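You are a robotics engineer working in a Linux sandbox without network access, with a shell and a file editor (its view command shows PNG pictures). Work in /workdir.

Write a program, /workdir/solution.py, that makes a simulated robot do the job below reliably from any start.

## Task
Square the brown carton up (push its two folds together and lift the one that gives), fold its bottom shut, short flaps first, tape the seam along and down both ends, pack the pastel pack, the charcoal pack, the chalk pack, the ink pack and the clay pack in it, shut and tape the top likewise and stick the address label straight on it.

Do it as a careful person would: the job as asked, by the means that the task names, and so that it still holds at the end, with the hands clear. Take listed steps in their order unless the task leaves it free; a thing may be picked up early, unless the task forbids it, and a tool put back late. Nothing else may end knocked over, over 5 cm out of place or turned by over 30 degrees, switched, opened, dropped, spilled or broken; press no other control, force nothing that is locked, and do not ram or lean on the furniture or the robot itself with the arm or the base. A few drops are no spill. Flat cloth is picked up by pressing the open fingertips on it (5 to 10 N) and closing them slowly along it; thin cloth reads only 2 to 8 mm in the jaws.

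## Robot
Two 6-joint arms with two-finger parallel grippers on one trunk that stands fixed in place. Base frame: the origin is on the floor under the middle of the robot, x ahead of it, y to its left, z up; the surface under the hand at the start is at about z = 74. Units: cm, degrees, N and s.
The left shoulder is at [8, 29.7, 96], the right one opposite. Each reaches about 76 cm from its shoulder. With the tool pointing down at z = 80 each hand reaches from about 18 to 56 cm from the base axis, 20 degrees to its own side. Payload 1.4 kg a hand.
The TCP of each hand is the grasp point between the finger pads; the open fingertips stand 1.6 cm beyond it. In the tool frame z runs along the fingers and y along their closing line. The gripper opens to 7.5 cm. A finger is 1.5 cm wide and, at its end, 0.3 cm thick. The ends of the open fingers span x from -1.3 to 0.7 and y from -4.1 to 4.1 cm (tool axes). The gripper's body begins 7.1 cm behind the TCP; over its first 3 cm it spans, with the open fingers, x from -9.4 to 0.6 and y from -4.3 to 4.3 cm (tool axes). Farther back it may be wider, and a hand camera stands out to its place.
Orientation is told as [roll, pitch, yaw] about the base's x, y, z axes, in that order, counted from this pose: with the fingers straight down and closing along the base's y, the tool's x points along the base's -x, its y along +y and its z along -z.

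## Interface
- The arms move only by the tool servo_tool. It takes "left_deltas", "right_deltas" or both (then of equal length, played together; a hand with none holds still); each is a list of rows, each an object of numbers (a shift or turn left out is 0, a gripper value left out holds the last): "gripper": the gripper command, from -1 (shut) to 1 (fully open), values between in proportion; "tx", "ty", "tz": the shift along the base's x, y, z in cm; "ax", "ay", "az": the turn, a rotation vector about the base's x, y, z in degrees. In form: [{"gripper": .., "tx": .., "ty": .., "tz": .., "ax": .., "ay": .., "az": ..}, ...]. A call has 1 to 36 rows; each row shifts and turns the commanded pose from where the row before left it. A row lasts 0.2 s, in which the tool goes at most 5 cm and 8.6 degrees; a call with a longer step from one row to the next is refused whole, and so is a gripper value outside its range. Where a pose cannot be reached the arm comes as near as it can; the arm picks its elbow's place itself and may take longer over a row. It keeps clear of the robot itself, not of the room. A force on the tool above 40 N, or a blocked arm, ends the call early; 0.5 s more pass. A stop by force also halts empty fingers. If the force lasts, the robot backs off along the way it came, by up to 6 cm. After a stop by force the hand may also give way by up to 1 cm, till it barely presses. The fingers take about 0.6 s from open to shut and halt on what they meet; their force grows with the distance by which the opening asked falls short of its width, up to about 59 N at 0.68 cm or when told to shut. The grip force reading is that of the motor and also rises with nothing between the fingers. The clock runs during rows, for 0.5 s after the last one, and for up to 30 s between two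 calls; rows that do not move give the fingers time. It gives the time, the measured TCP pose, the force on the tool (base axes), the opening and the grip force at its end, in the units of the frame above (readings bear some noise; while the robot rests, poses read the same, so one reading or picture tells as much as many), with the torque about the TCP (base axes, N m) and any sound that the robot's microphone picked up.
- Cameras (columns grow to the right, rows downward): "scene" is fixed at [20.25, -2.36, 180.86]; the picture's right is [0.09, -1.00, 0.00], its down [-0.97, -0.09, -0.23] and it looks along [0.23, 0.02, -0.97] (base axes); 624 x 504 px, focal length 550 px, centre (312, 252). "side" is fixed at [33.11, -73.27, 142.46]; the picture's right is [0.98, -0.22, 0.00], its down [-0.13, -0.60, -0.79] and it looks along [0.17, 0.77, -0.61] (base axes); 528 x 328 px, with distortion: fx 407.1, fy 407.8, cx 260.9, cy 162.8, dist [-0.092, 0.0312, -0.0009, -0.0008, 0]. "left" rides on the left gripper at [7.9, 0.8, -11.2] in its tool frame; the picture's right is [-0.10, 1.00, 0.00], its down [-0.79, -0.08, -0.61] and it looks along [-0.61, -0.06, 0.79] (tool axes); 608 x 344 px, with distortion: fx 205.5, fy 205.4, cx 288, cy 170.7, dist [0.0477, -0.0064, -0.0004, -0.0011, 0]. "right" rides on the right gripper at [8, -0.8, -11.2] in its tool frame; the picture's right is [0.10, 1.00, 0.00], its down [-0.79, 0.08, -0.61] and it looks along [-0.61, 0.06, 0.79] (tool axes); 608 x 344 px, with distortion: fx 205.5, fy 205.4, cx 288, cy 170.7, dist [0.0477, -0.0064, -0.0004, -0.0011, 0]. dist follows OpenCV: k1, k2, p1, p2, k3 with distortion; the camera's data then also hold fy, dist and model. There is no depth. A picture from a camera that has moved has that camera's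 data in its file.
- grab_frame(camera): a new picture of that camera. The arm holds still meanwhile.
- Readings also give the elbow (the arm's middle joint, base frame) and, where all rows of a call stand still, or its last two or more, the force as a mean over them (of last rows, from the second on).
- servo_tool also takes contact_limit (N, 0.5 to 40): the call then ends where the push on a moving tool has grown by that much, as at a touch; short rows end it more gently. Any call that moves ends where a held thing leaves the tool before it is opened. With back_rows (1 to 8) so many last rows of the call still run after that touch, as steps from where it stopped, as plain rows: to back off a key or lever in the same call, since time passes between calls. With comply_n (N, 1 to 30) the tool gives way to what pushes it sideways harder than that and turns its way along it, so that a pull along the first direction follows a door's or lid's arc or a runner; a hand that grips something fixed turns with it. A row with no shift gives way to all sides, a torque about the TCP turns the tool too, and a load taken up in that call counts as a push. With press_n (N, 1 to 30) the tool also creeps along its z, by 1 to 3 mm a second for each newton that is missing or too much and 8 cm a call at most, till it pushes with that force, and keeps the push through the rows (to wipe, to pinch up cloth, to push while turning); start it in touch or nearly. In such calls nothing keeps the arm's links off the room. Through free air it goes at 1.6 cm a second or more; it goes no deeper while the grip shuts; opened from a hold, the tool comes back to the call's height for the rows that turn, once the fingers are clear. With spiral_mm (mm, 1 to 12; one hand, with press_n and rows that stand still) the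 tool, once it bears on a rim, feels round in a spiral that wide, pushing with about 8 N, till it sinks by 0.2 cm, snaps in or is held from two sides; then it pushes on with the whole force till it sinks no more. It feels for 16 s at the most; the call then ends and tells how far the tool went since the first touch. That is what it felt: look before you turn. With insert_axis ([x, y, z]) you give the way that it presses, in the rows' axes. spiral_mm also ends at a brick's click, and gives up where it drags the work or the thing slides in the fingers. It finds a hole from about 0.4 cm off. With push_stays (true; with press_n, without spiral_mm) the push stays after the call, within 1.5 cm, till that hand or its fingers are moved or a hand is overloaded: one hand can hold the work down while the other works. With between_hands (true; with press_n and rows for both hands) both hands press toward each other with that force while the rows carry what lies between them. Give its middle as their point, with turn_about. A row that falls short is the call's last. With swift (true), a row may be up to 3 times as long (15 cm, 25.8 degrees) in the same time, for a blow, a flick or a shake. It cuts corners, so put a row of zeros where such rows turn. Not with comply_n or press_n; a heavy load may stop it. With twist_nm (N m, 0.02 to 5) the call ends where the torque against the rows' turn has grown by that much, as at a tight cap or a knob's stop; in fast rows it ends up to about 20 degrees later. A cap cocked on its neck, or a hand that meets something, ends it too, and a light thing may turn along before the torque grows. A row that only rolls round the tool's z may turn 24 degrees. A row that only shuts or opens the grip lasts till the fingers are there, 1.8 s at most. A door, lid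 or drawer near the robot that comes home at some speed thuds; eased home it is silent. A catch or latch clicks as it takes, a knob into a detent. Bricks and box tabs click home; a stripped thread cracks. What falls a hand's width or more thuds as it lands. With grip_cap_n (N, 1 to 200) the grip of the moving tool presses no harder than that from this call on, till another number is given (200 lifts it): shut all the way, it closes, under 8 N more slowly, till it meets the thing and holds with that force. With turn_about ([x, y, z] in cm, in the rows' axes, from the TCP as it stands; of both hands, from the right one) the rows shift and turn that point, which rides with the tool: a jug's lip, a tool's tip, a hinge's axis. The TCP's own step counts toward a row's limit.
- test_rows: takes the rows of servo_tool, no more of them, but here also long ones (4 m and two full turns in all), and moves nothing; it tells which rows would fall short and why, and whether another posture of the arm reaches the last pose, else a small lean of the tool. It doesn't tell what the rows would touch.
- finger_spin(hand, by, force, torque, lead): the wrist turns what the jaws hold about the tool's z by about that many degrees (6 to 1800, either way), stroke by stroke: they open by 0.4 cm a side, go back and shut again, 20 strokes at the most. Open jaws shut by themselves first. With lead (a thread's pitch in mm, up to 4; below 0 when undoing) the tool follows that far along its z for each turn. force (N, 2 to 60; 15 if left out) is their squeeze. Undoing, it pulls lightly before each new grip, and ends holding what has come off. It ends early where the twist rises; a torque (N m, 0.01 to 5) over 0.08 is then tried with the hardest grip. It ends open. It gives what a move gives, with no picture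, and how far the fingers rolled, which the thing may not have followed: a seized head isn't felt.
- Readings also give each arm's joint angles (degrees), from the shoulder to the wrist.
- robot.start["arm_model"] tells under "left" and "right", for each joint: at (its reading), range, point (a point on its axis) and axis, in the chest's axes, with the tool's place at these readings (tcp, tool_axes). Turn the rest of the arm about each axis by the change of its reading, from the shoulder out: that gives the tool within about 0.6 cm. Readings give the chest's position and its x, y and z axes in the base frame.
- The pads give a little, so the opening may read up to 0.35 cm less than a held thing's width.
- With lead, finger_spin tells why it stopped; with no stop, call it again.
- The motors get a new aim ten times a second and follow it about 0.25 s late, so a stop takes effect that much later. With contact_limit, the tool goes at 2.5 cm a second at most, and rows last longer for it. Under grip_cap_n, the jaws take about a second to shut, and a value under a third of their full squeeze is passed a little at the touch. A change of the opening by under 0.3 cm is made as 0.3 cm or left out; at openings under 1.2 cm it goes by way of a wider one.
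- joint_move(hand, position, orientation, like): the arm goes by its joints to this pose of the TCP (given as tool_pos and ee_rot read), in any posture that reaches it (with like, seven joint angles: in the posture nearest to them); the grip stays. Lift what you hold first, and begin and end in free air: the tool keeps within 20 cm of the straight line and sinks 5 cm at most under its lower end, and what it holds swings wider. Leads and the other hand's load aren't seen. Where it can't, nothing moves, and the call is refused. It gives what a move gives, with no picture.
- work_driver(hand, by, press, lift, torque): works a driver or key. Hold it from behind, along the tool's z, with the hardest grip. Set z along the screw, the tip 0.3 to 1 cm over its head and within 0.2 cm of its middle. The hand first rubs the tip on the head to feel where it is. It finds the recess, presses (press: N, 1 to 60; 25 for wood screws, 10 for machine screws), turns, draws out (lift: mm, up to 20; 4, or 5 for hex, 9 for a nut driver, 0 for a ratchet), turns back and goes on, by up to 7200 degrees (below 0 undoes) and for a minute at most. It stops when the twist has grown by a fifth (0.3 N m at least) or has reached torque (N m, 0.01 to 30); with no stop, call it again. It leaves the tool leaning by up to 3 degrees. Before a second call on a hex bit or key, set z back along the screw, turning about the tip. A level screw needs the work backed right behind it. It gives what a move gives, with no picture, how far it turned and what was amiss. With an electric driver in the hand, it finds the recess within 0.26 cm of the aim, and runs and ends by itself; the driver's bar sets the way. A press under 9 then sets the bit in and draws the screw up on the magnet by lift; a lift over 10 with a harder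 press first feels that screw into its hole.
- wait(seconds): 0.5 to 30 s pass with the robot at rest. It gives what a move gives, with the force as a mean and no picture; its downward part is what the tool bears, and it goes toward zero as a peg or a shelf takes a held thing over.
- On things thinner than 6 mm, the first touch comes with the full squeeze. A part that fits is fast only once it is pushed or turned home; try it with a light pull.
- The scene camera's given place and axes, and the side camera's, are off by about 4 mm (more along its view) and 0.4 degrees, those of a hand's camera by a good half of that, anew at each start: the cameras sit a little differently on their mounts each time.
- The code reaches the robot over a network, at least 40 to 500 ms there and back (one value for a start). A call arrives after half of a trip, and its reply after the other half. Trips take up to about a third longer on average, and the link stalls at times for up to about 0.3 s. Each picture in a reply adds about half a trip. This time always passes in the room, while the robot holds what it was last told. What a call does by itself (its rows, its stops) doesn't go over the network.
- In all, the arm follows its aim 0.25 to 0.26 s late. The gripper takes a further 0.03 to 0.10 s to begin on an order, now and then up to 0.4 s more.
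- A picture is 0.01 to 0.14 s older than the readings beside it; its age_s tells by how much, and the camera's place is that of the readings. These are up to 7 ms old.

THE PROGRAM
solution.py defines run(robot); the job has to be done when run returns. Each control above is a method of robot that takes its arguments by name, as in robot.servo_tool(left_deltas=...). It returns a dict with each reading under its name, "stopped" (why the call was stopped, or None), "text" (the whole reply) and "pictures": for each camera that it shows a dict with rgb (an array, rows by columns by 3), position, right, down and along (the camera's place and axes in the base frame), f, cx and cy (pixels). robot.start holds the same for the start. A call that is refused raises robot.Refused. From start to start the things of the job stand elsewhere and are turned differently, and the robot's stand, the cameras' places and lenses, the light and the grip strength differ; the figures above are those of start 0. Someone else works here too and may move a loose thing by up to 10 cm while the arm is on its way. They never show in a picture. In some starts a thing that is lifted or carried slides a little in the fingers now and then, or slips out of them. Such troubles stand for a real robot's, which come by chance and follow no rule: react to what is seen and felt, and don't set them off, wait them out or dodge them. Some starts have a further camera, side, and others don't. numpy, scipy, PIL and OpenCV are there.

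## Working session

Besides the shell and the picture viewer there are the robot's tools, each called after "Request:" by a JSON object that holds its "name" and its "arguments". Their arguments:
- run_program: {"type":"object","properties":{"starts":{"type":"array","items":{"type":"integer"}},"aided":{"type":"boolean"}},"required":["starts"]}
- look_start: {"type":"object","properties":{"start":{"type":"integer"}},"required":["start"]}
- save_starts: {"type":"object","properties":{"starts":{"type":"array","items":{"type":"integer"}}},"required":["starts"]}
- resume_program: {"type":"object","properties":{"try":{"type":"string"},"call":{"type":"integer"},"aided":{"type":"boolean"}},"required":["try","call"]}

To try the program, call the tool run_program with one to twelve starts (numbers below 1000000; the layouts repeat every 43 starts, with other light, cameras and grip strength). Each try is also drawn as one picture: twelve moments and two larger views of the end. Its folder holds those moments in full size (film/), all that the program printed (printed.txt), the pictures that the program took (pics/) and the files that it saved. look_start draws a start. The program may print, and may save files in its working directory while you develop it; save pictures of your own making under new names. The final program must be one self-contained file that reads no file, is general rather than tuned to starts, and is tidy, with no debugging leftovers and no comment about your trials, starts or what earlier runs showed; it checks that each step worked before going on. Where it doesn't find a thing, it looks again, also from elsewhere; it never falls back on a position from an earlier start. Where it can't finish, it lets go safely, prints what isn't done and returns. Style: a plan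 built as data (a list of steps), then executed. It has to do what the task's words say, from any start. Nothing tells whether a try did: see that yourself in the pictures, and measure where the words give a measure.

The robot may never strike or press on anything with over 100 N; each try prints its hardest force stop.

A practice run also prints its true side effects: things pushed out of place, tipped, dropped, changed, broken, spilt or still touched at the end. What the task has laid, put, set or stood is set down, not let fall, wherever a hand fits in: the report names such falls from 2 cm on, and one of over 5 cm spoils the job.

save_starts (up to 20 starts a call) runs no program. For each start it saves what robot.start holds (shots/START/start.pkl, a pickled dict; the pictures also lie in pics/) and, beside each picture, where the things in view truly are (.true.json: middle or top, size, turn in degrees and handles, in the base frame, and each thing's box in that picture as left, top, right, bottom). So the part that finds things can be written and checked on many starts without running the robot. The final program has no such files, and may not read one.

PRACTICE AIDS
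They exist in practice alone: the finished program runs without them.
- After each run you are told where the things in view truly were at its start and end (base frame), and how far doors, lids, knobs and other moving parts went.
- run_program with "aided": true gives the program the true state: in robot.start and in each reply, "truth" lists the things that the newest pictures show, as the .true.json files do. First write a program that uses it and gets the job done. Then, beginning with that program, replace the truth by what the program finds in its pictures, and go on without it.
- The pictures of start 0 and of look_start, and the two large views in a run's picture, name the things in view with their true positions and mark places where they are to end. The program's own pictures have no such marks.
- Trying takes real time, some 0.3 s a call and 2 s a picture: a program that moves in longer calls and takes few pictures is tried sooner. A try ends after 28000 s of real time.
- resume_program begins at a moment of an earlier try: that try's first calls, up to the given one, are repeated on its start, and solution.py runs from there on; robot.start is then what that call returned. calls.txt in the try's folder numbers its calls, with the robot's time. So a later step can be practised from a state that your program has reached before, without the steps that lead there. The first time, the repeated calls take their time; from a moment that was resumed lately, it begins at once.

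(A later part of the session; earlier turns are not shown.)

Request:
{"name": "run_program", "arguments": {"starts": [141,142,143,144,145,146,147,148,149,40,41,42]}}

```text
start 141: the program ran to its end; ended at 1648 s after 935 calls; force stops 0; side effects: none; picture: runs/154_start141/film.png
truly, at the start (base frame, cm): brown carton middle [44.1, 5.9, 74.2], turned -92.0 degrees; pastel pack middle [56.5, 25.2, 75.2], turned -168.0 degrees; brown carton inside top [39.6, 6.0, 81.8], turned -92.0 degrees; charcoal pack middle [41.5, 28.5, 75.1], turned -51.0 degrees; chalk pack middle [64.7, 12.6, 75.4], turned -69.0 degrees; ink pack middle [65.2, 30.9, 76.0], turned -173.0 degrees; clay pack middle [54.3, 35.9, 75.2], turned -23.0 degrees; address label middle [77.2, -23.1, 81.5], turned -84.0 degrees; brown carton back bottom flap middle [34.6, -8.8, 75.1], turned to 0.0 degrees (shut 90.0, open 0.0); brown carton right bottom flap middle [34.9, -12.3, 74.4], turned to -0.0 degrees (shut 90.0, open 0.0); brown carton front bottom flap middle [35.2, 6.2, 74.2], turned to 0.0 degrees (shut 90.0, open 0.0); brown carton left bottom flap middle [35.7, 9.7, 74.8], turned to 0.0 degrees (shut 90.0, open 0.0); brown carton back wall middle [43.5, -9.1, 75.1], turned to 178.0 degrees (shut 90.0, open 0.0); brown carton right wall middle [43.4, -12.6, 74.4], turned to 2.0 degrees (shut 90.0, open 0.0); brown carton left wall middle [44.2, 9.4, 74.8], turned to 2.0 degrees (shut 90.0, open 0.0); brown carton back top flap middle [52.4, -9.4, 75.1], turned to 0.0 degrees (shut 90.0, open 0.0)
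truly, at the end (base frame, cm): brown carton middle [34.8, 1.2, 79.2], turned 79.0 degrees; pastel pack middle [45.4, -0.6, 75.9], turned -12.0 degrees; brown carton inside top [42.4, -0.2, 74.8], turned 79.0 degrees; charcoal pack middle [39.2, 0.4, 75.8], turned 169.0 degrees; chalk pack middle [39.4, 0.8, 78.4], turned -100.0 degrees; ink pack middle [46.5, -1.0, 79.1], turned -11.0 degrees; clay pack middle [38.7, 1.5, 81.0], turned -102.0 degrees; address label middle [40.1, 0.1, 84.5], turned -11.0 degrees; brown carton front top flap middle [38.6, 0.5, 84.3], turned to 90.3 degrees (shut 90.0, open 0.0); brown carton right top flap middle [43.9, 7.4, 83.8], turned to 91.4 degrees (shut 90.0, open 0.0); brown carton left top flap middle [40.9, -7.1, 83.6], turned to 94.1 degrees (shut 90.0, open 0.0); brown carton front bottom flap middle [38.6, 0.5, 74.2], turned to 90.0 degrees (shut 90.0, open 0.0); brown carton right wall middle [44.5, 11.1, 79.2], turned to 87.5 degrees (shut 90.0, open 0.0); brown carton back top flap middle [46.3, -0.2, 84.3], turned to 90.2 degrees (shut 90.0, open 0.0); brown carton right bottom flap middle [43.9, 7.4, 74.5], turned to 89.7 degrees (shut 90.0, open 0.0); brown carton left wall middle [40.4, -10.8, 79.2], turned to 87.5 degrees (shut 90.0, open 0.0)
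truly, parts that move: brown carton back bottom flap turns from 90 (shut) to 0 (open) degrees: 0 at the start, -3.1 to 90.4 on the way, 90 at the end; brown carton right bottom flap turns from 90 (shut) to 0 (open) degrees: -0 at the start, -2 to 160.4 on the way, 89.7 at the end; brown carton front bottom flap turns from 90 (shut) to 0 (open) degrees: 0 at the start, -13.7 to 90.6 on the way, 90 at the end; brown carton left bottom flap turns from 90 (shut) to 0 (open) degrees: 0 at the start, 0 to 167.2 on the way, 89.7 at the end; brown carton back wall turns from 90 (shut) to 0 (open) degrees: 178 at the start, 45 to 178 on the way, 92.5 at the end; brown carton right wall turns from 90 (shut) to 0 (open) degrees: 2 at the start, 2 to 98.5 on the way, 87.5 at the end; brown carton left wall turns from 90 (shut) to 0 (open) degrees: 2 at the start, 2 to 135 on the way, 87.5 at the end; brown carton back top flap turns from 90 (shut) to 0 (open) degrees: 0 at the start, -2.1 to 90.4 on the way, 90.2 at the end
Could not check the top's tape: the tape does not cover the seam
The carton is packed, taped and labelled.

start 142: the program ran to its end; ended at 1483 s after 809 calls; force stops 1, the hardest at 42 N; side effects: none; picture: runs/154_start142/film.png
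truly, at the start (base frame, cm): brown carton middle [40.5, 5.5, 74.2], turned -90.0 degrees; pastel pack middle [34.0, 27.6, 75.2], turned -73.0 degrees; brown carton inside top [36.0, 5.5, 81.8], turned -90.0 degrees; charcoal pack middle [39.7, 39.9, 75.1], turned -93.0 degrees; chalk pack middle [44.9, 21.3, 75.4], turned 89.0 degrees; ink pack middle [49.2, 31.2, 76.0], turned 94.0 degrees; clay pack middle [61.4, 36.4, 75.2], turned -88.0 degrees; address label middle [64.5, -21.0, 81.5], turned -90.0 degrees; brown carton back bottom flap middle [31.6, -9.5, 75.1], turned to 0.0 degrees (shut 90.0, open 0.0); brown carton right bottom flap middle [32.0, -13.0, 74.4], turned to -0.0 degrees (shut 90.0, open 0.0); brown carton front bottom flap middle [31.6, 5.5, 74.2], turned to 0.0 degrees (shut 90.0, open 0.0); brown carton back wall middle [40.5, -9.5, 75.1], turned to 178.0 degrees (shut 90.0, open 0.0); brown carton left bottom flap middle [32.0, 9.0, 74.8], turned to 0.0 degrees (shut 90.0, open 0.0); brown carton right wall middle [40.5, -13.0, 74.4], turned to 2.0 degrees (shut 90.0, open 0.0); brown carton left wall middle [40.5, 9.0, 74.8], turned to 2.0 degrees (shut 90.0, open 0.0); brown carton back top flap middle [49.4, -9.5, 75.1], turned to 0.0 degrees (shut 90.0, open 0.0)
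truly, at the end (base frame, cm): brown carton middle [33.9, 2.6, 79.2], turned 78.0 degrees; pastel pack middle [44.3, 1.1, 75.9], turned 170.0 degrees; brown carton inside top [41.5, 1.1, 74.8], turned 78.0 degrees; chalk pack middle [38.2, 2.0, 78.4], turned 78.0 degrees; ink pack middle [45.5, 0.9, 79.1], turned -13.0 degrees; clay pack middle [37.7, 2.6, 81.0], turned -102.0 degrees; address label middle [39.6, 1.7, 84.5], turned -12.0 degrees; brown carton front top flap middle [37.7, 1.8, 84.3], turned to 90.3 degrees (shut 90.0, open 0.0); brown carton right top flap middle [43.2, 8.6, 83.6], turned to 94.3 degrees (shut 90.0, open 0.0); brown carton left top flap middle [39.9, -5.8, 83.8], turned to 92.4 degrees (shut 90.0, open 0.0); brown carton front bottom flap middle [37.7, 1.8, 74.2], turned to 90.0 degrees (shut 90.0, open 0.0); brown carton right wall middle [43.8, 12.3, 79.2], turned to 87.4 degrees (shut 90.0, open 0.0); brown carton back top flap middle [45.4, 0.9, 84.3], turned to 90.3 degrees (shut 90.0, open 0.0); brown carton right bottom flap middle [43.2, 8.6, 74.5], turned to 89.7 degrees (shut 90.0, open 0.0); brown carton left wall middle [39.3, -9.6, 79.2], turned to 87.4 degrees (shut 90.0, open 0.0); brown carton left bottom flap middle [39.9, -5.8, 74.5], turned to 89.7 degrees (shut 90.0, open 0.0)
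truly, parts that move: brown carton back bottom flap turns from 90 (shut) to 0 (open) degrees: 0 at the start, -1.3 to 90.6 on the way, 90 at the end; brown carton right bottom flap turns from 90 (shut) to 0 (open) degrees: -0 at the start, -1.8 to 166.8 on the way, 89.7 at the end; brown carton front bottom flap turns from 90 (shut) to 0 (open) degrees: 0 at the start, -13.7 to 90.6 on the way, 90 at the end; brown carton back wall turns from 90 (shut) to 0 (open) degrees: 178 at the start, 45 to 178 on the way, 92.6 at the end; brown carton left bottom flap turns from 90 (shut) to 0 (open) degrees: 0 at the start, 0 to 167.8 on the way, 89.7 at the end; brown carton right wall turns from 90 (shut) to 0 (open) degrees: 2 at the start, 2 to 105 on the way, 87.4 at the end; brown carton left wall turns from 90 (shut) to 0 (open) degrees: 2 at the start, 2 to 135 on the way, 87.4 at the end; brown carton back top flap turns from 90 (shut) to 0 (open) degrees: 0 at the start, -2.4 to 90.4 on the way, 90.3 at the end
The carton is packed, taped and labelled.

start 143: the program ran to its end; ended at 1888 s after 1083 calls; force stops 0; side effects: none; picture: runs/154_start143/film.png
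truly, at the start (base frame, cm): brown carton middle [40.5, 5.5, 74.2], turned -90.0 degrees; pastel pack middle [41.9, 34.0, 75.2], turned 176.0 degrees; brown carton inside top [36.0, 5.5, 81.8], turned -90.0 degrees; charcoal pack middle [29.4, 36.5, 75.1], turned -10.0 degrees; chalk pack middle [49.9, 24.0, 75.4], turned 163.0 degrees; ink pack middle [63.9, 35.6, 76.0], turned 16.0 degrees; clay pack middle [57.9, 13.8, 75.2], turned -103.0 degrees; address label middle [64.5, -21.0, 81.5], turned -90.0 degrees; brown carton back bottom flap middle [31.6, -9.5, 75.1], turned to 0.0 degrees (shut 90.0, open 0.0); brown carton right bottom flap middle [32.0, -13.0, 74.4], turned to -0.0 degrees (shut 90.0, open 0.0); brown carton back wall middle [40.5, -9.5, 75.1], turned to 178.0 degrees (shut 90.0, open 0.0); brown carton front bottom flap middle [31.6, 5.5, 74.2], turned to 0.0 degrees (shut 90.0, open 0.0); brown carton right wall middle [40.5, -13.0, 74.4], turned to 2.0 degrees (shut 90.0, open 0.0); brown carton left bottom flap middle [32.0, 9.0, 74.8], turned to 0.0 degrees (shut 90.0, open 0.0); brown carton left wall middle [40.5, 9.0, 74.8], turned to 2.0 degrees (shut 90.0, open 0.0); brown carton back top flap middle [49.4, -9.5, 75.1], turned to 0.0 degrees (shut 90.0, open 0.0)
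truly, at the end (base frame, cm): brown carton middle [32.4, 0.3, 79.2], turned 76.0 degrees; pastel pack middle [42.8, -1.7, 75.9], turned -11.0 degrees; brown carton inside top [39.9, -1.5, 74.8], turned 76.0 degrees; charcoal pack middle [37.0, 0.3, 75.8], turned 164.0 degrees; chalk pack middle [36.7, -0.6, 78.4], turned -104.0 degrees; ink pack middle [43.9, -1.8, 79.1], turned 167.0 degrees; clay pack middle [36.1, -0.2, 81.0], turned -104.0 degrees; address label middle [37.5, -0.7, 84.5], turned -14.0 degrees; brown carton front top flap middle [36.1, -0.6, 84.3], turned to 90.3 degrees (shut 90.0, open 0.0); brown carton right top flap middle [41.9, 5.9, 83.3], turned to 98.6 degrees (shut 90.0, open 0.0); brown carton left top flap middle [38.0, -8.3, 83.7], turned to 92.5 degrees (shut 90.0, open 0.0); brown carton front bottom flap middle [36.1, -0.6, 74.2], turned to 90.0 degrees (shut 90.0, open 0.0); brown carton right wall middle [42.6, 9.6, 79.2], turned to 87.4 degrees (shut 90.0, open 0.0); brown carton back top flap middle [43.8, -1.8, 84.3], turned to 90.4 degrees (shut 90.0, open 0.0); brown carton left wall middle [37.3, -12.1, 79.2], turned to 87.4 degrees (shut 90.0, open 0.0); brown carton right bottom flap middle [41.9, 5.9, 74.5], turned to 89.7 degrees (shut 90.0, open 0.0)
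truly, parts that move: brown carton back bottom flap turns from 90 (shut) to 0 (open) degrees: 0 at the start, -1.4 to 90.5 on the way, 90 at the end; brown carton right bottom flap turns from 90 (shut) to 0 (open) degrees: -0 at the start, -2.1 to 163.1 on the way, 89.7 at the end; brown carton back wall turns from 90 (shut) to 0 (open) degrees: 178 at the start, 45 to 178 on the way, 92.6 at the end; brown carton front bottom flap turns from 90 (shut) to 0 (open) degrees: 0 at the start, -13.5 to 90.7 on the way, 90 at the end; brown carton right wall turns from 90 (shut) to 0 (open) degrees: 2 at the start, 2 to 103.5 on the way, 87.4 at the end; brown carton left bottom flap turns from 90 (shut) to 0 (open) degrees: 0 at the start, 0 to 168 on the way, 89.7 at the end; brown carton left wall turns from 90 (shut) to 0 (open) degrees: 2 at the start, 2 to 135 on the way, 87.4 at the end; brown carton back top flap turns from 90 (shut) to 0 (open) degrees: 0 at the start, -0.5 to 90.6 on the way, 90.4 at the end
Could not check the bottom's tape: the tape does not cover the left end
Could not check the bottom's tape: the tape does not cover the left end
Could not tape the bottom: the move was stopped: stopped in row 8 (right hand): the held thing left the tool; the commanded pose is now the measured one
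The carton is packed, taped and labelled.

start 144: the program ran to its end; ended at 1400 s after 783 calls; force stops 0; side effects: none; picture: runs/154_start144/film.png
truly, at the start (base frame, cm): pastel pack middle [34.6, 22.9, 75.2], turned -135.0 degrees; brown carton inside top [36.0, 5.5, 81.8], turned -90.0 degrees; charcoal pack middle [39.3, 37.5, 75.1], turned -175.0 degrees; chalk pack middle [60.6, 36.2, 75.4], turned -165.0 degrees; ink pack middle [61.6, 24.1, 76.0], turned -161.0 degrees; clay pack middle [63.5, 12.9, 75.2], turned 117.0 degrees; address label middle [64.5, -21.0, 81.5], turned -90.0 degrees; brown carton back bottom flap middle [31.6, -9.5, 75.1], turned to 0.0 degrees (shut 90.0, open 0.0); brown carton front bottom flap middle [31.6, 5.5, 74.2], turned to 0.0 degrees (shut 90.0, open 0.0); brown carton back wall middle [40.5, -9.5, 75.1], turned to 178.0 degrees (shut 90.0, open 0.0); brown carton left bottom flap middle [32.0, 9.0, 74.8], turned to 0.0 degrees (shut 90.0, open 0.0); brown carton left wall middle [40.5, 9.0, 74.8], turned to 2.0 degrees (shut 90.0, open 0.0); brown carton back top flap middle [49.4, -9.5, 75.1], turned to 0.0 degrees (shut 90.0, open 0.0); brown carton front top flap middle [49.4, 5.5, 74.2], turned to 0.0 degrees (shut 90.0, open 0.0); brown carton left top flap middle [49.0, 9.0, 74.8], turned to 0.0 degrees (shut 90.0, open 0.0); red tape gun middle [42.4, -29.6, 76.9], turned 2.0 degrees
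truly, at the end (base frame, cm): brown carton middle [34.4, 0.6, 79.2], turned 78.0 degrees; pastel pack middle [45.9, -1.6, 75.9], turned 171.0 degrees; brown carton inside top [41.9, -1.1, 74.8], turned 78.0 degrees; charcoal pack middle [39.3, -0.7, 75.8], turned -18.0 degrees; chalk pack middle [38.7, -0.4, 78.3], turned 77.0 degrees; ink pack middle [45.6, -2.3, 79.1], turned -10.0 degrees; clay pack middle [38.2, -0.6, 80.9], turned 77.0 degrees; address label middle [39.0, -0.6, 84.5], turned -14.0 degrees; brown carton front top flap middle [38.1, -0.2, 84.3], turned to 90.7 degrees (shut 90.0, open 0.0); brown carton right top flap middle [43.4, 6.1, 83.3], turned to 99.7 degrees (shut 90.0, open 0.0); brown carton left top flap middle [40.4, -8.4, 83.5], turned to 96.5 degrees (shut 90.0, open 0.0); brown carton front bottom flap middle [38.1, -0.2, 74.2], turned to 90.0 degrees (shut 90.0, open 0.0); brown carton right wall middle [44.3, 9.8, 79.2], turned to 90.6 degrees (shut 90.0, open 0.0); brown carton back top flap middle [45.7, -2.0, 84.3], turned to 90.6 degrees (shut 90.0, open 0.0); brown carton right bottom flap middle [43.4, 6.1, 74.5], turned to 89.7 degrees (shut 90.0, open 0.0); brown carton left wall middle [39.5, -12.1, 79.2], turned to 90.6 degrees (shut 90.0, open 0.0)
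truly, parts that move: brown carton back bottom flap turns from 90 (shut) to 0 (open) degrees: 0 at the start, -0.7 to 90.7 on the way, 90 at the end; brown carton front bottom flap turns from 90 (shut) to 0 (open) degrees: 0 at the start, -13.9 to 90.7 on the way, 90 at the end; brown carton back wall turns from 90 (shut) to 0 (open) degrees: 178 at the start, 45 to 178 on the way, 89.4 at the end; brown carton left bottom flap turns from 90 (shut) to 0 (open) degrees: 0 at the start, 0 to 165.5 on the way, 89.7 at the end; brown carton left wall turns from 90 (shut) to 0 (open) degrees: 2 at the start, 2 to 135 on the way, 90.6 at the end; brown carton back top flap turns from 90 (shut) to 0 (open) degrees: 0 at the start, -10.3 to 90.7 on the way, 90.6 at the end; brown carton front top flap turns from 90 (shut) to 0 (open) degrees: 0 at the start, -1.1 to 90.8 on the way, 90.7 at the end; brown carton left top flap turns from 90 (shut) to 0 (open) degrees: 0 at the start, -1.4 to 163.4 on the way, 96.5 at the end
The carton is packed, taped and labelled.

start 145: the program ran to its end; ended at 1527 s after 821 calls; force stops 0; side effects: none; picture: runs/154_start145/film.png
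truly, at the start (base frame, cm): brown carton middle [50.5, 5.5, 74.2], turned -90.0 degrees; pastel pack middle [38.3, 22.4, 75.2], turned 107.0 degrees; brown carton inside top [46.0, 5.5, 81.8], turned -90.0 degrees; charcoal pack middle [44.0, 35.0, 75.1], turned -93.0 degrees; chalk pack middle [48.6, 22.9, 75.4], turned -11.0 degrees; ink pack middle [53.8, 36.6, 76.0], turned -18.0 degrees; clay pack middle [74.2, 21.0, 75.2], turned -14.0 degrees; address label middle [74.5, -21.0, 81.5], turned -90.0 degrees; brown carton back bottom flap middle [41.6, -9.5, 75.1], turned to 0.0 degrees (shut 90.0, open 0.0); brown carton left bottom flap middle [42.0, 9.0, 74.8], turned to 0.0 degrees (shut 90.0, open 0.0); brown carton front bottom flap middle [41.6, 5.5, 74.2], turned to 0.0 degrees (shut 90.0, open 0.0); brown carton left wall middle [50.5, 9.0, 74.8], turned to 2.0 degrees (shut 90.0, open 0.0); brown carton back wall middle [50.5, -9.5, 75.1], turned to 178.0 degrees (shut 90.0, open 0.0); brown carton left top flap middle [59.0, 9.0, 74.8], turned to 0.0 degrees (shut 90.0, open 0.0); brown carton back top flap middle [59.4, -9.5, 75.1], turned to 0.0 degrees (shut 90.0, open 0.0); brown carton front top flap middle [59.4, 5.5, 74.2], turned to 0.0 degrees (shut 90.0, open 0.0)
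truly, at the end (base frame, cm): brown carton middle [35.2, 1.5, 79.2], turned 79.0 degrees; address label middle [40.4, 0.7, 84.5], turned -13.0 degrees; brown carton front top flap middle [38.9, 0.8, 84.3], turned to 90.5 degrees (shut 90.0, open 0.0); brown carton right top flap middle [44.2, 7.5, 83.3], turned to 99.2 degrees (shut 90.0, open 0.0); brown carton left top flap middle [41.3, -7.0, 83.6], turned to 94.4 degrees (shut 90.0, open 0.0); brown carton front bottom flap middle [38.9, 0.8, 74.2], turned to 90.0 degrees (shut 90.0, open 0.0); brown carton right wall middle [44.9, 11.2, 79.2], turned to 89.0 degrees (shut 90.0, open 0.0); brown carton back top flap middle [46.6, -0.4, 84.3], turned to 90.6 degrees (shut 90.0, open 0.0); brown carton right bottom flap middle [44.2, 7.4, 74.5], turned to 89.7 degrees (shut 90.0, open 0.0); brown carton left wall middle [40.6, -10.8, 79.2], turned to 89.0 degrees (shut 90.0, open 0.0)
truly, parts that move: brown carton back bottom flap turns from 90 (shut) to 0 (open) degrees: 0 at the start, -0.3 to 90.6 on the way, 90 at the end; brown carton left bottom flap turns from 90 (shut) to 0 (open) degrees: 0 at the start, 0 to 167.1 on the way, 89.7 at the end; brown carton front bottom flap turns from 90 (shut) to 0 (open) degrees: 0 at the start, -13.3 to 90.7 on the way, 90 at the end; brown carton left wall turns from 90 (shut) to 0 (open) degrees: 2 at the start, 2 to 135 on the way, 89 at the end; brown carton back wall turns from 90 (shut) to 0 (open) degrees: 178 at the start, 45 to 178 on the way, 91 at the end; brown carton left top flap turns from 90 (shut) to 0 (open) degrees: 0 at the start, -1.4 to 156.2 on the way, 94.4 at the end; brown carton back top flap turns from 90 (shut) to 0 (open) degrees: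 0 at the start, -2 to 90.8 on the way, 90.6 at the end; brown carton front top flap turns from 90 (shut) to 0 (open) degrees: 0 at the start, -1.1 to 90.7 on the way, 90.5 at the end
The carton is packed, taped and labelled.

start 146: the program ran to its end; ended at 1324 s after 795 calls; force stops 0; side effects: none; picture: runs/154_start146/film.png
truly, at the start (base frame, cm): brown carton middle [36.8, 7.4, 74.2], turned -69.0 degrees; pastel pack middle [37.8, 30.2, 75.2], turned -24.0 degrees; brown carton inside top [32.6, 5.8, 81.8], turned -69.0 degrees; charcoal pack middle [27.7, 33.7, 75.1], turned -8.0 degrees; chalk pack middle [61.2, 5.8, 75.4], turned 133.0 degrees; ink pack middle [47.7, 33.7, 76.0], turned 17.0 degrees; clay pack middle [56.2, 34.7, 75.2], turned 132.0 degrees; address label middle [68.7, -22.9, 81.5], turned -108.0 degrees; brown carton back bottom flap middle [33.9, -9.8, 75.1], turned to 0.0 degrees (shut 90.0, open 0.0); brown carton right bottom flap middle [35.6, -12.9, 74.4], turned to -0.0 degrees (shut 90.0, open 0.0); brown carton front bottom flap middle [28.5, 4.2, 74.2], turned to 0.0 degrees (shut 90.0, open 0.0); brown carton left bottom flap middle [27.6, 7.6, 74.8], turned to 0.0 degrees (shut 90.0, open 0.0); brown carton back wall middle [42.2, -6.6, 75.1], turned to 178.0 degrees (shut 90.0, open 0.0); brown carton right wall middle [43.5, -9.9, 74.4], turned to 2.0 degrees (shut 90.0, open 0.0); brown carton left wall middle [35.5, 10.7, 74.8], turned to 2.0 degrees (shut 90.0, open 0.0); brown carton left top flap middle [43.4, 13.8, 74.8], turned to 0.0 degrees (shut 90.0, open 0.0)
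truly, at the end (base frame, cm): brown carton middle [33.2, 1.5, 79.2], turned 78.0 degrees; pastel pack middle [43.6, -0.1, 75.9], turned 169.0 degrees; brown carton inside top [40.8, 0.0, 74.8], turned 78.0 degrees; charcoal pack middle [37.4, 1.1, 75.8], turned -10.0 degrees; chalk pack middle [37.6, 1.4, 78.4], turned 78.0 degrees; ink pack middle [44.7, -0.5, 79.1], turned 170.0 degrees; clay pack middle [37.3, 1.2, 81.0], turned 79.0 degrees; address label middle [38.4, 1.3, 84.5], turned -11.0 degrees; brown carton front top flap middle [37.0, 0.8, 84.3], turned to 90.3 degrees (shut 90.0, open 0.0); brown carton right top flap middle [42.5, 7.6, 83.4], turned to 98.4 degrees (shut 90.0, open 0.0); brown carton left top flap middle [39.2, -6.9, 83.8], turned to 92.0 degrees (shut 90.0, open 0.0); brown carton front bottom flap middle [37.0, 0.8, 74.2], turned to 90.0 degrees (shut 90.0, open 0.0); brown carton right wall middle [43.1, 11.3, 79.2], turned to 87.4 degrees (shut 90.0, open 0.0); brown carton back top flap middle [44.7, -0.1, 84.3], turned to 90.4 degrees (shut 90.0, open 0.0); brown carton right bottom flap middle [42.5, 7.5, 74.5], turned to 89.7 degrees (shut 90.0, open 0.0); brown carton left wall middle [38.6, -10.6, 79.2], turned to 87.4 degrees (shut 90.0, open 0.0)
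truly, parts that move: brown carton back bottom flap turns from 90 (shut) to 0 (open) degrees: 0 at the start, -0.9 to 90.4 on the way, 90 at the end; brown carton right bottom flap turns from 90 (shut) to 0 (open) degrees: -0 at the start, -0.9 to 155.6 on the way, 89.7 at the end; brown carton front bottom flap turns from 90 (shut) to 0 (open) degrees: 0 at the start, -13.6 to 90.4 on the way, 90 at the end; brown carton left bottom flap turns from 90 (shut) to 0 (open) degrees: 0 at the start, 0 to 158.5 on the way, 89.7 at the end; brown carton back wall turns from 90 (shut) to 0 (open) degrees: 178 at the start, 45 to 178 on the way, 92.6 at the end; brown carton right wall turns from 90 (shut) to 0 (open) degrees: 2 at the start, 2 to 135 on the way, 87.4 at the end; brown carton left wall turns from 90 (shut) to 0 (open) degrees: 2 at the start, 2 to 135 on the way, 87.4 at the end; brown carton left top flap turns from 90 (shut) to 0 (open) degrees: 0 at the start, -1.3 to 157.4 on the way, 92 at the end
The carton is packed, taped and labelled.

start 147: the program ran to its end; ended at 1466 s after 814 calls; force stops 0; side effects: none; picture: runs/154_start147/film.png
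truly, at the start (base frame, cm): pastel pack middle [24.0, 32.5, 75.2], turned -173.0 degrees; brown carton inside top [33.5, 19.6, 81.8], turned -112.0 degrees; charcoal pack middle [31.0, 45.6, 75.1], turned 33.0 degrees; chalk pack middle [41.5, 44.5, 75.4], turned -165.0 degrees; ink pack middle [50.5, 41.4, 76.0], turned -164.0 degrees; clay pack middle [54.1, 33.2, 75.2], turned -88.0 degrees; address label middle [68.2, -9.7, 81.5], turned -69.0 degrees; brown carton back wall middle [32.0, 4.0, 75.1], turned to 178.0 degrees (shut 90.0, open 0.0); brown carton back bottom flap middle [23.8, 7.3, 75.1], turned to 0.0 degrees (shut 90.0, open 0.0); brown carton left bottom flap middle [31.1, 24.3, 74.8], turned to 0.0 degrees (shut 90.0, open 0.0); brown carton back top flap middle [40.3, 0.7, 75.1], turned to 0.0 degrees (shut 90.0, open 0.0); brown carton front bottom flap middle [29.4, 21.2, 74.2], turned to 0.0 degrees (shut 90.0, open 0.0); brown carton left wall middle [38.9, 21.1, 74.8], turned to 2.0 degrees (shut 90.0, open 0.0); red tape gun middle [36.8, -18.6, 76.9], turned 16.0 degrees; brown carton front top flap middle [45.9, 14.6, 74.2], turned to 0.0 degrees (shut 90.0, open 0.0); brown carton left top flap middle [46.8, 18.0, 74.8], turned to 0.0 degrees (shut 90.0, open 0.0)
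truly, at the end (base frame, cm): brown carton middle [34.1, 1.7, 79.2], turned 77.0 degrees; address label middle [39.5, 0.5, 84.5], turned -11.0 degrees; brown carton front top flap middle [37.8, 0.9, 84.3], turned to 90.4 degrees (shut 90.0, open 0.0); brown carton right top flap middle [43.4, 7.5, 83.7], turned to 92.5 degrees (shut 90.0, open 0.0); brown carton left top flap middle [39.9, -6.9, 83.3], turned to 99.8 degrees (shut 90.0, open 0.0); brown carton front bottom flap middle [37.8, 0.9, 74.2], turned to 90.0 degrees (shut 90.0, open 0.0); brown carton right wall middle [44.1, 11.2, 79.2], turned to 87.5 degrees (shut 90.0, open 0.0); yellow t-shirt middle [43.1, -42.9, 77.2], its own corners (two of the hem, then the upper outer ends) [[43.9, -54.4, 74.2], [46.4, -40.5, 74.1], [38.4, -41.8, 74.1], [45.9, -46.8, 76.3]], the middle of its top edge [42.0, -50.9, 77.8], 20% lying open; brown carton back top flap middle [45.5, -0.2, 84.3], turned to 90.3 degrees (shut 90.0, open 0.0); brown carton right bottom flap middle [43.4, 7.5, 74.5], turned to 89.7 degrees (shut 90.0, open 0.0); brown carton left wall middle [39.2, -10.6, 79.2], turned to 87.5 degrees (shut 90.0, open 0.0); brown carton back bottom flap middle [45.5, -0.2, 74.2], turned to 90.0 degrees (shut 90.0, open 0.0); red tape gun middle [35.5, -19.5, 76.9], turned 20.0 degrees; brown carton back wall middle [49.2, -1.0, 79.2], turned to 92.5 degrees (shut 90.0, open 0.0)
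truly, parts that move: brown carton back wall turns from 90 (shut) to 0 (open) degrees: 178 at the start, 45 to 178 on the way, 92.5 at the end; brown carton back bottom flap turns from 90 (shut) to 0 (open) degrees: 0 at the start, -0.6 to 90.6 on the way, 90 at the end; brown carton left bottom flap turns from 90 (shut) to 0 (open) degrees: 0 at the start, 0 to 167.2 on the way, 89.7 at the end; brown carton back top flap turns from 90 (shut) to 0 (open) degrees: 0 at the start, -0.8 to 90.4 on the way, 90.3 at the end; brown carton front bottom flap turns from 90 (shut) to 0 (open) degrees: 0 at the start, -13.5 to 90.5 on the way, 90 at the end; brown carton left wall turns from 90 (shut) to 0 (open) degrees: 2 at the start, 2 to 135 on the way, 87.5 at the end; brown carton front top flap turns from 90 (shut) to 0 (open) degrees: 0 at the start, -1.5 to 90.6 on the way, 90.4 at the end; brown carton left top flap turns from 90 (shut) to 0 (open) degrees: 0 at the start, -1.2 to 169.2 on the way, 99.8 at the end
Could not pack the ink pack: the move was stopped: stopped in row 1 (left hand): the held thing left the tool; the commanded pose is now the measured one
The carton is packed, taped and labelled.

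start 148: the program ran to its end; ended at 1492 s after 792 calls; force stops 0; side effects: none; picture: runs/154_start148/film.png
truly, at the start (base frame, cm): brown carton middle [40.5, 5.5, 74.2], turned -90.0 degrees; pastel pack middle [40.8, 33.2, 75.2], turned -2.0 degrees; brown carton inside top [36.0, 5.5, 81.8], turned -90.0 degrees; charcoal pack middle [28.9, 35.2, 75.1], turned 87.0 degrees; chalk pack middle [59.0, 11.3, 75.4], turned 107.0 degrees; ink pack middle [50.1, 31.2, 76.0], turned -117.0 degrees; clay pack middle [63.1, 25.6, 75.2], turned -44.0 degrees; address label middle [64.5, -21.0, 81.5], turned -90.0 degrees; red tape gun middle [42.4, -29.6, 76.9], turned 2.0 degrees; brown carton left bottom flap middle [32.0, 9.0, 74.8], turned to 0.0 degrees (shut 90.0, open 0.0); yellow t-shirt middle [48.1, -52.9, 77.2], its own corners (two of the hem, then the upper outer ends) [[48.9, -64.4, 74.2], [51.4, -50.5, 74.1], [43.4, -51.8, 74.1], [50.9, -56.8, 76.3]], the middle of its top edge [47.0, -60.9, 77.8], 20% lying open; brown carton left wall middle [40.5, 9.0, 74.8], turned to 2.0 degrees (shut 90.0, open 0.0); brown carton front bottom flap middle [31.6, 5.5, 74.2], turned to 0.0 degrees (shut 90.0, open 0.0); brown carton left top flap middle [49.0, 9.0, 74.8], turned to 0.0 degrees (shut 90.0, open 0.0); brown carton right bottom flap middle [32.0, -13.0, 74.4], turned to -0.0 degrees (shut 90.0, open 0.0); brown carton front top flap middle [49.4, 5.5, 74.2], turned to 0.0 degrees (shut 90.0, open 0.0)
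truly, at the end (base frame, cm): brown carton middle [33.6, 1.0, 79.2], turned 80.0 degrees; address label middle [38.8, -0.6, 84.5], turned -12.0 degrees; brown carton front top flap middle [37.4, 0.3, 84.3], turned to 90.4 degrees (shut 90.0, open 0.0); brown carton right top flap middle [42.4, 6.8, 83.7], turned to 93.1 degrees (shut 90.0, open 0.0); brown carton front bottom flap middle [37.4, 0.3, 74.2], turned to 90.0 degrees (shut 90.0, open 0.0); brown carton left top flap middle [40.0, -7.8, 83.8], turned to 92.3 degrees (shut 90.0, open 0.0); brown carton right wall middle [43.1, 10.5, 79.2], turned to 91.3 degrees (shut 90.0, open 0.0); brown carton back top flap middle [44.9, -1.4, 84.3], turned to 90.3 degrees (shut 90.0, open 0.0); brown carton right bottom flap middle [42.4, 6.8, 74.5], turned to 89.7 degrees (shut 90.0, open 0.0); brown carton left wall middle [39.2, -11.5, 79.2], turned to 91.3 degrees (shut 90.0, open 0.0); red tape gun middle [42.0, -30.5, 76.9], turned 4.0 degrees; yellow t-shirt middle [48.1, -52.9, 77.2], its own corners (two of the hem, then the upper outer ends) [[48.9, -64.4, 74.2], [51.4, -50.5, 74.1], [43.4, -51.8, 74.1], [50.9, -56.8, 76.3]], the middle of its top edge [47.0, -60.9, 77.8], 20% lying open; brown carton back bottom flap middle [44.9, -1.4, 74.2], turned to 90.0 degrees (shut 90.0, open 0.0); brown carton back wall middle [48.7, -2.0, 79.2], turned to 88.7 degrees (shut 90.0, open 0.0)
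truly, parts that move: brown carton left bottom flap turns from 90 (shut) to 0 (open) degrees: 0 at the start, 0 to 167 on the way, 89.7 at the end; brown carton left wall turns from 90 (shut) to 0 (open) degrees: 2 at the start, 2 to 135 on the way, 91.3 at the end; brown carton front bottom flap turns from 90 (shut) to 0 (open) degrees: 0 at the start, -14 to 90.5 on the way, 90 at the end; brown carton left top flap turns from 90 (shut) to 0 (open) degrees: 0 at the start, -1.3 to 156.2 on the way, 92.3 at the end; brown carton right bottom flap turns from 90 (shut) to 0 (open) degrees: -0 at the start, -1.4 to 157.3 on the way, 89.7 at the end; brown carton front top flap turns from 90 (shut) to 0 (open) degrees: 0 at the start, -1.2 to 90.5 on the way, 90.4 at the end; brown carton right wall turns from 90 (shut) to 0 (open) degrees: 2 at the start, 2 to 101.4 on the way, 91.3 at the end; brown carton back bottom flap turns from 90 (shut) to 0 (open) degrees: 0 at the start, -1.6 to 90.7 on the way, 90 at the end
The carton is packed, taped and labelled.

start 149: the program ran to its end; ended at 1793 s after 846 calls; force stops 0; side effects: none; picture: runs/154_start149/film.png
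truly, at the start (base frame, cm): brown carton middle [50.9, 10.1, 74.2], turned -87.0 degrees; pastel pack middle [42.5, 30.3, 75.2], turned 96.0 degrees; brown carton inside top [46.5, 9.9, 81.8], turned -87.0 degrees; charcoal pack middle [50.8, 42.1, 75.1], turned 160.0 degrees; chalk pack middle [57.6, 30.9, 75.4], turned -60.0 degrees; ink pack middle [71.7, 13.9, 76.0], turned -165.0 degrees; clay pack middle [71.4, 38.5, 75.2], turned 33.0 degrees; address label middle [75.1, -21.0, 81.5], turned -93.0 degrees; brown carton back bottom flap middle [42.7, -5.3, 75.1], turned to 0.0 degrees (shut 90.0, open 0.0); brown carton right bottom flap middle [43.3, -8.8, 74.4], turned to -0.0 degrees (shut 90.0, open 0.0); brown carton left bottom flap middle [42.3, 13.2, 74.8], turned to 0.0 degrees (shut 90.0, open 0.0); brown carton front bottom flap middle [42.1, 9.7, 74.2], turned to 0.0 degrees (shut 90.0, open 0.0); brown carton back wall middle [51.6, -4.9, 75.1], turned to 178.0 degrees (shut 90.0, open 0.0); brown carton left wall middle [50.8, 13.6, 74.8], turned to 2.0 degrees (shut 90.0, open 0.0); red tape gun middle [52.0, -21.8, 76.9], turned -4.0 degrees; brown carton back top flap middle [60.5, -4.5, 75.1], turned to 0.0 degrees (shut 90.0, open 0.0)
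truly, at the end (base frame, cm): brown carton middle [34.9, 1.2, 79.2], turned 77.0 degrees; pastel pack middle [45.0, -0.8, 75.9], turned -14.0 degrees; brown carton inside top [42.3, -0.6, 74.8], turned 77.0 degrees; charcoal pack middle [39.0, 0.6, 75.8], turned -15.0 degrees; chalk pack middle [39.1, 0.4, 78.4], turned -103.0 degrees; ink pack middle [46.1, -1.6, 79.1], turned 165.0 degrees; clay pack middle [39.2, 0.3, 81.0], turned -102.0 degrees; address label middle [40.0, 0.5, 84.5], turned -13.0 degrees; brown carton front top flap middle [38.6, 0.3, 84.3], turned to 90.3 degrees (shut 90.0, open 0.0); brown carton right top flap middle [44.3, 6.9, 83.3], turned to 100.0 degrees (shut 90.0, open 0.0); brown carton left top flap middle [40.6, -7.4, 83.8], turned to 92.2 degrees (shut 90.0, open 0.0); brown carton front bottom flap middle [38.6, 0.3, 74.2], turned to 90.0 degrees (shut 90.0, open 0.0); brown carton right wall middle [45.0, 10.6, 79.2], turned to 87.4 degrees (shut 90.0, open 0.0); brown carton back top flap middle [46.3, -0.8, 84.3], turned to 90.4 degrees (shut 90.0, open 0.0); brown carton left wall middle [39.8, -11.1, 79.2], turned to 87.4 degrees (shut 90.0, open 0.0); brown carton right bottom flap middle [44.3, 6.9, 74.5], turned to 89.7 degrees (shut 90.0, open 0.0)
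truly, parts that move: brown carton back bottom flap turns from 90 (shut) to 0 (open) degrees: 0 at the start, -1 to 90.4 on the way, 90 at the end; brown carton right bottom flap turns from 90 (shut) to 0 (open) degrees: -0 at the start, -0.9 to 159.4 on the way, 89.7 at the end; brown carton left bottom flap turns from 90 (shut) to 0 (open) degrees: 0 at the start, 0 to 160.4 on the way, 89.7 at the end; brown carton front bottom flap turns from 90 (shut) to 0 (open) degrees: 0 at the start, -13.4 to 90.6 on the way, 90 at the end; brown carton back wall turns from 90 (shut) to 0 (open) degrees: 178 at the start, 45 to 178 on the way, 92.6 at the end; brown carton left wall turns from 90 (shut) to 0 (open) degrees: 2 at the start, 2 to 135 on the way, 87.4 at the end; brown carton back top flap turns from 90 (shut) to 0 (open) degrees: 0 at the start, -1.6 to 90.6 on the way, 90.4 at the end; brown carton left top flap turns from 90 (shut) to 0 (open) degrees: 0 at the start, -1.2 to 155.9 on the way, 92.2 at the end
Could not pack the ink pack: the move was stopped: stopped in row 3 (left hand): the held thing left the tool; the commanded pose is now the measured one
Could not put the gun back: the move was stopped: stopped in row 7 (right hand): the held thing left the tool; the commanded pose is now the measured one
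The carton is packed, taped and labelled.

start 40: the program ran to its end; ended at 1691 s after 832 calls; force stops 0; side effects: none; picture: runs/154_start40/film.png
truly, at the start (base frame, cm): pastel pack middle [39.6, 24.4, 75.2], turned -168.0 degrees; brown carton inside top [44.8, 5.8, 81.8], turned -101.0 degrees; charcoal pack middle [42.0, 35.9, 75.1], turned -57.0 degrees; chalk pack middle [70.7, 19.1, 75.4], turned 154.0 degrees; ink pack middle [55.3, 31.2, 76.0], turned 2.0 degrees; clay pack middle [71.8, -2.5, 75.2], turned 83.0 degrees; address label middle [81.6, -19.9, 81.5], turned -76.0 degrees; brown carton back bottom flap middle [37.5, -8.1, 75.1], turned to 0.0 degrees (shut 90.0, open 0.0); brown carton front bottom flap middle [40.4, 6.6, 74.2], turned to 0.0 degrees (shut 90.0, open 0.0); brown carton back wall middle [46.3, -9.8, 75.1], turned to 178.0 degrees (shut 90.0, open 0.0); brown carton left bottom flap middle [41.5, 10.0, 74.8], turned to 0.0 degrees (shut 90.0, open 0.0); brown carton left wall middle [49.8, 8.4, 74.8], turned to 2.0 degrees (shut 90.0, open 0.0); brown carton back top flap middle [55.0, -11.5, 75.1], turned to 0.0 degrees (shut 90.0, open 0.0); brown carton front top flap middle [57.9, 3.2, 74.2], turned to 0.0 degrees (shut 90.0, open 0.0); brown carton left top flap middle [58.1, 6.7, 74.8], turned to 0.0 degrees (shut 90.0, open 0.0); red tape gun middle [58.8, -28.3, 76.9], turned 19.0 degrees
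truly, at the end (base frame, cm): brown carton middle [35.1, 1.1, 79.2], turned 77.0 degrees; address label middle [40.1, 0.7, 84.5], turned -13.0 degrees; brown carton front top flap middle [38.8, 0.2, 84.3], turned to 90.2 degrees (shut 90.0, open 0.0); brown carton right top flap middle [44.4, 6.8, 83.3], turned to 98.8 degrees (shut 90.0, open 0.0); brown carton left top flap middle [40.8, -7.5, 83.8], turned to 91.5 degrees (shut 90.0, open 0.0); brown carton front bottom flap middle [38.8, 0.2, 74.2], turned to 90.0 degrees (shut 90.0, open 0.0); brown carton right wall middle [45.1, 10.5, 79.2], turned to 87.4 degrees (shut 90.0, open 0.0); brown carton back top flap middle [46.4, -0.9, 84.3], turned to 90.4 degrees (shut 90.0, open 0.0); brown carton left wall middle [40.1, -11.3, 79.2], turned to 87.4 degrees (shut 90.0, open 0.0); brown carton right bottom flap middle [44.4, 6.8, 74.5], turned to 89.7 degrees (shut 90.0, open 0.0)
truly, parts that move: brown carton back bottom flap turns from 90 (shut) to 0 (open) degrees: 0 at the start, -1.9 to 90.4 on the way, 90 at the end; brown carton front bottom flap turns from 90 (shut) to 0 (open) degrees: 0 at the start, -12.4 to 90.4 on the way, 90 at the end; brown carton back wall turns from 90 (shut) to 0 (open) degrees: 178 at the start, 45 to 178 on the way, 92.6 at the end; brown carton left bottom flap turns from 90 (shut) to 0 (open) degrees: 0 at the start, 0 to 151.2 on the way, 89.7 at the end; brown carton left wall turns from 90 (shut) to 0 (open) degrees: 2 at the start, 2 to 135 on the way, 87.4 at the end; brown carton back top flap turns from 90 (shut) to 0 (open) degrees: 0 at the start, -1.5 to 90.5 on the way, 90.4 at the end; brown carton front top flap turns from 90 (shut) to 0 (open) degrees: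 0 at the start, -0.7 to 90.4 on the way, 90.2 at the end; brown carton left top flap turns from 90 (shut) to 0 (open) degrees: 0 at the start, -1.4 to 154.2 on the way, 91.5 at the end
The carton is packed, taped and labelled.

start 41: the program ran to its end; ended at 1594 s after 958 calls; force stops 0; side effects: none; picture: runs/154_start41/film.png
truly, at the start (base frame, cm): brown carton middle [44.5, 4.0, 74.2], turned -104.0 degrees; pastel pack middle [30.4, 23.1, 75.2], turned -98.0 degrees; brown carton inside top [40.2, 5.1, 81.8], turned -104.0 degrees; charcoal pack middle [32.6, 34.3, 75.1], turned 43.0 degrees; chalk pack middle [58.8, 20.6, 75.4], turned -138.0 degrees; ink pack middle [46.2, 23.2, 76.0], turned 6.0 degrees; clay pack middle [62.3, 1.9, 75.2], turned 87.0 degrees; address label middle [75.5, -19.0, 81.5], turned -94.0 degrees; brown carton back bottom flap middle [32.2, -8.3, 75.1], turned to 0.0 degrees (shut 90.0, open 0.0); brown carton back wall middle [40.8, -10.5, 75.1], turned to 178.0 degrees (shut 90.0, open 0.0); brown carton left bottom flap middle [37.2, 9.5, 74.8], turned to 0.0 degrees (shut 90.0, open 0.0); brown carton front bottom flap middle [35.9, 6.2, 74.2], turned to 0.0 degrees (shut 90.0, open 0.0); brown carton back top flap middle [49.5, -12.7, 75.1], turned to 0.0 degrees (shut 90.0, open 0.0); brown carton left wall middle [45.4, 7.4, 74.8], turned to 2.0 degrees (shut 90.0, open 0.0); brown carton front top flap middle [53.2, 1.8, 74.2], turned to 0.0 degrees (shut 90.0, open 0.0); brown carton left top flap middle [53.6, 5.3, 74.8], turned to 0.0 degrees (shut 90.0, open 0.0)
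truly, at the end (base frame, cm): brown carton middle [33.1, 0.8, 79.2], turned 79.0 degrees; address label middle [38.4, 0.6, 84.5], turned -9.0 degrees; brown carton front top flap middle [36.8, 0.1, 84.3], turned to 90.3 degrees (shut 90.0, open 0.0); brown carton right top flap middle [42.2, 7.0, 83.5], turned to 96.3 degrees (shut 90.0, open 0.0); brown carton left top flap middle [39.2, -7.5, 83.6], turned to 94.2 degrees (shut 90.0, open 0.0); brown carton front bottom flap middle [36.8, 0.1, 74.2], turned to 90.0 degrees (shut 90.0, open 0.0); brown carton right wall middle [42.7, 10.7, 79.2], turned to 87.4 degrees (shut 90.0, open 0.0); brown carton back top flap middle [44.5, -0.7, 84.3], turned to 90.4 degrees (shut 90.0, open 0.0); brown carton right bottom flap middle [42.2, 6.9, 74.5], turned to 89.7 degrees (shut 90.0, open 0.0); brown carton left wall middle [38.6, -11.3, 79.2], turned to 87.4 degrees (shut 90.0, open 0.0); brown carton back bottom flap middle [44.5, -0.7, 74.2], turned to 90.0 degrees (shut 90.0, open 0.0); yellow t-shirt middle [48.1, -53.4, 76.7], its own corners (two of the hem, then the upper outer ends) [[49.0, -64.7, 74.2], [51.6, -50.6, 74.1], [43.1, -51.9, 74.1], [51.3, -57.4, 76.1]], the middle of its top edge [47.3, -61.5, 77.8], 21% lying open; brown carton back wall middle [48.3, -1.4, 79.2], turned to 92.6 degrees (shut 90.0, open 0.0)
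truly, parts that move: brown carton back bottom flap turns from 90 (shut) to 0 (open) degrees: 0 at the start, -2.1 to 90.5 on the way, 90 at the end; brown carton back wall turns from 90 (shut) to 0 (open) degrees: 178 at the start, 45 to 178 on the way, 92.6 at the end; brown carton left bottom flap turns from 90 (shut) to 0 (open) degrees: 0 at the start, 0 to 168.1 on the way, 89.7 at the end; brown carton front bottom flap turns from 90 (shut) to 0 (open) degrees: 0 at the start, -14.2 to 90.6 on the way, 90 at the end; brown carton back top flap turns from 90 (shut) to 0 (open) degrees: 0 at the start, -2.6 to 90.5 on the way, 90.4 at the end; brown carton left wall turns from 90 (shut) to 0 (open) degrees: 2 at the start, 2 to 135 on the way, 87.4 at the end; brown carton front top flap turns from 90 (shut) to 0 (open) degrees: 0 at the start, -1.2 to 90.4 on the way, 90.3 at the end; brown carton left top flap turns from 90 (shut) to 0 (open) degrees: 0 at the start, -1.2 to 160.7 on the way, 94.2 at the end
Could not lay the gun down: the move was stopped: stopped in row 13 (right hand): the held thing left the tool; the commanded pose is now the measured one
Could not lay the gun down: the move was stopped: stopped in row 3 (right hand): the arm was blocked; the commanded pose is now the measured one
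Could not lay the gun down: the fingers missed the gun's handle
Could not pack the ink pack: the ink pack cannot be reached
Could not fold the top's left short flap: the left flap was held up
The carton is packed, taped and labelled.

start 42: the program ran to its end; ended at 1508 s after 869 calls; force stops 0; side effects: shirt was pushed out of place; picture: runs/154_start42/film.png
truly, at the start (base frame, cm): brown carton middle [40.5, 5.5, 74.2], turned -90.0 degrees; pastel pack middle [36.3, 25.0, 75.2], turned -20.0 degrees; brown carton inside top [36.0, 5.5, 81.8], turned -90.0 degrees; charcoal pack middle [56.8, 38.9, 75.1], turned -94.0 degrees; chalk pack middle [56.0, 21.2, 75.4], turned 121.0 degrees; ink pack middle [50.0, 30.9, 76.0], turned 44.0 degrees; clay pack middle [58.3, 11.4, 75.2], turned 160.0 degrees; address label middle [64.5, -21.0, 81.5], turned -90.0 degrees; brown carton back bottom flap middle [31.6, -9.5, 75.1], turned to 0.0 degrees (shut 90.0, open 0.0); brown carton front bottom flap middle [31.6, 5.5, 74.2], turned to 0.0 degrees (shut 90.0, open 0.0); brown carton back wall middle [40.5, -9.5, 75.1], turned to 178.0 degrees (shut 90.0, open 0.0); brown carton left bottom flap middle [32.0, 9.0, 74.8], turned to 0.0 degrees (shut 90.0, open 0.0); brown carton left wall middle [40.5, 9.0, 74.8], turned to 2.0 degrees (shut 90.0, open 0.0); brown carton back top flap middle [49.4, -9.5, 75.1], turned to 0.0 degrees (shut 90.0, open 0.0); brown carton left top flap middle [49.0, 9.0, 74.8], turned to 0.0 degrees (shut 90.0, open 0.0); brown carton front top flap middle [49.4, 5.5, 74.2], turned to 0.0 degrees (shut 90.0, open 0.0)
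truly, at the end (base frame, cm): brown carton middle [33.3, 1.0, 79.2], turned 77.0 degrees; pastel pack middle [43.8, -1.4, 75.9], turned 171.0 degrees; brown carton inside top [40.8, -0.6, 74.8], turned 77.0 degrees; charcoal pack middle [38.0, 0.8, 75.8], turned 166.0 degrees; chalk pack middle [37.6, 0.4, 78.4], turned 77.0 degrees; ink pack middle [44.6, -1.7, 79.1], turned -13.0 degrees; clay pack middle [37.0, 0.2, 80.9], turned -103.0 degrees; address label middle [38.6, 0.3, 84.5], turned -12.0 degrees; brown carton front top flap middle [37.0, 0.2, 84.3], turned to 90.2 degrees (shut 90.0, open 0.0); brown carton right top flap middle [42.6, 6.8, 83.7], turned to 92.6 degrees (shut 90.0, open 0.0); brown carton left top flap middle [39.1, -7.5, 83.9], turned to 90.0 degrees (shut 90.0, open 0.0); brown carton front bottom flap middle [37.0, 0.2, 74.2], turned to 90.0 degrees (shut 90.0, open 0.0); brown carton right wall middle [43.3, 10.6, 79.2], turned to 87.7 degrees (shut 90.0, open 0.0); brown carton back top flap middle [44.7, -0.9, 84.3], turned to 90.3 degrees (shut 90.0, open 0.0); brown carton left wall middle [38.4, -11.3, 79.2], turned to 87.7 degrees (shut 90.0, open 0.0); brown carton right bottom flap middle [42.6, 6.8, 74.5], turned to 89.7 degrees (shut 90.0, open 0.0)
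truly, parts that move: brown carton back bottom flap turns from 90 (shut) to 0 (open) degrees: 0 at the start, -0.3 to 90.5 on the way, 90 at the end; brown carton front bottom flap turns from 90 (shut) to 0 (open) degrees: 0 at the start, -13.5 to 90.5 on the way, 90 at the end; brown carton back wall turns from 90 (shut) to 0 (open) degrees: 178 at the start, 45 to 178 on the way, 92.3 at the end; brown carton left bottom flap turns from 90 (shut) to 0 (open) degrees: 0 at the start, 0 to 157.2 on the way, 89.7 at the end; brown carton left wall turns from 90 (shut) to 0 (open) degrees: 2 at the start, 2 to 135 on the way, 87.7 at the end; brown carton back top flap turns from 90 (shut) to 0 (open) degrees: 0 at the start, -2.8 to 90.4 on the way, 90.3 at the end; brown carton left top flap turns from 90 (shut) to 0 (open) degrees: 0 at the start, -3.7 to 153.9 on the way, 90 at the end; brown carton front top flap turns from 90 (shut) to 0 (open) degrees: 0 at the start, -0.7 to 90.4 on the way, 90.2 at the end
Could not tape the bottom: the move was stopped: stopped in row 24 (right hand): the held thing left the tool; the commanded pose is now the measured one
Could not tape the top: the move was stopped: stopped in row 8 (right hand): the held thing left the tool; the commanded pose is now the measured one
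The carton is packed, taped and labelled.
```

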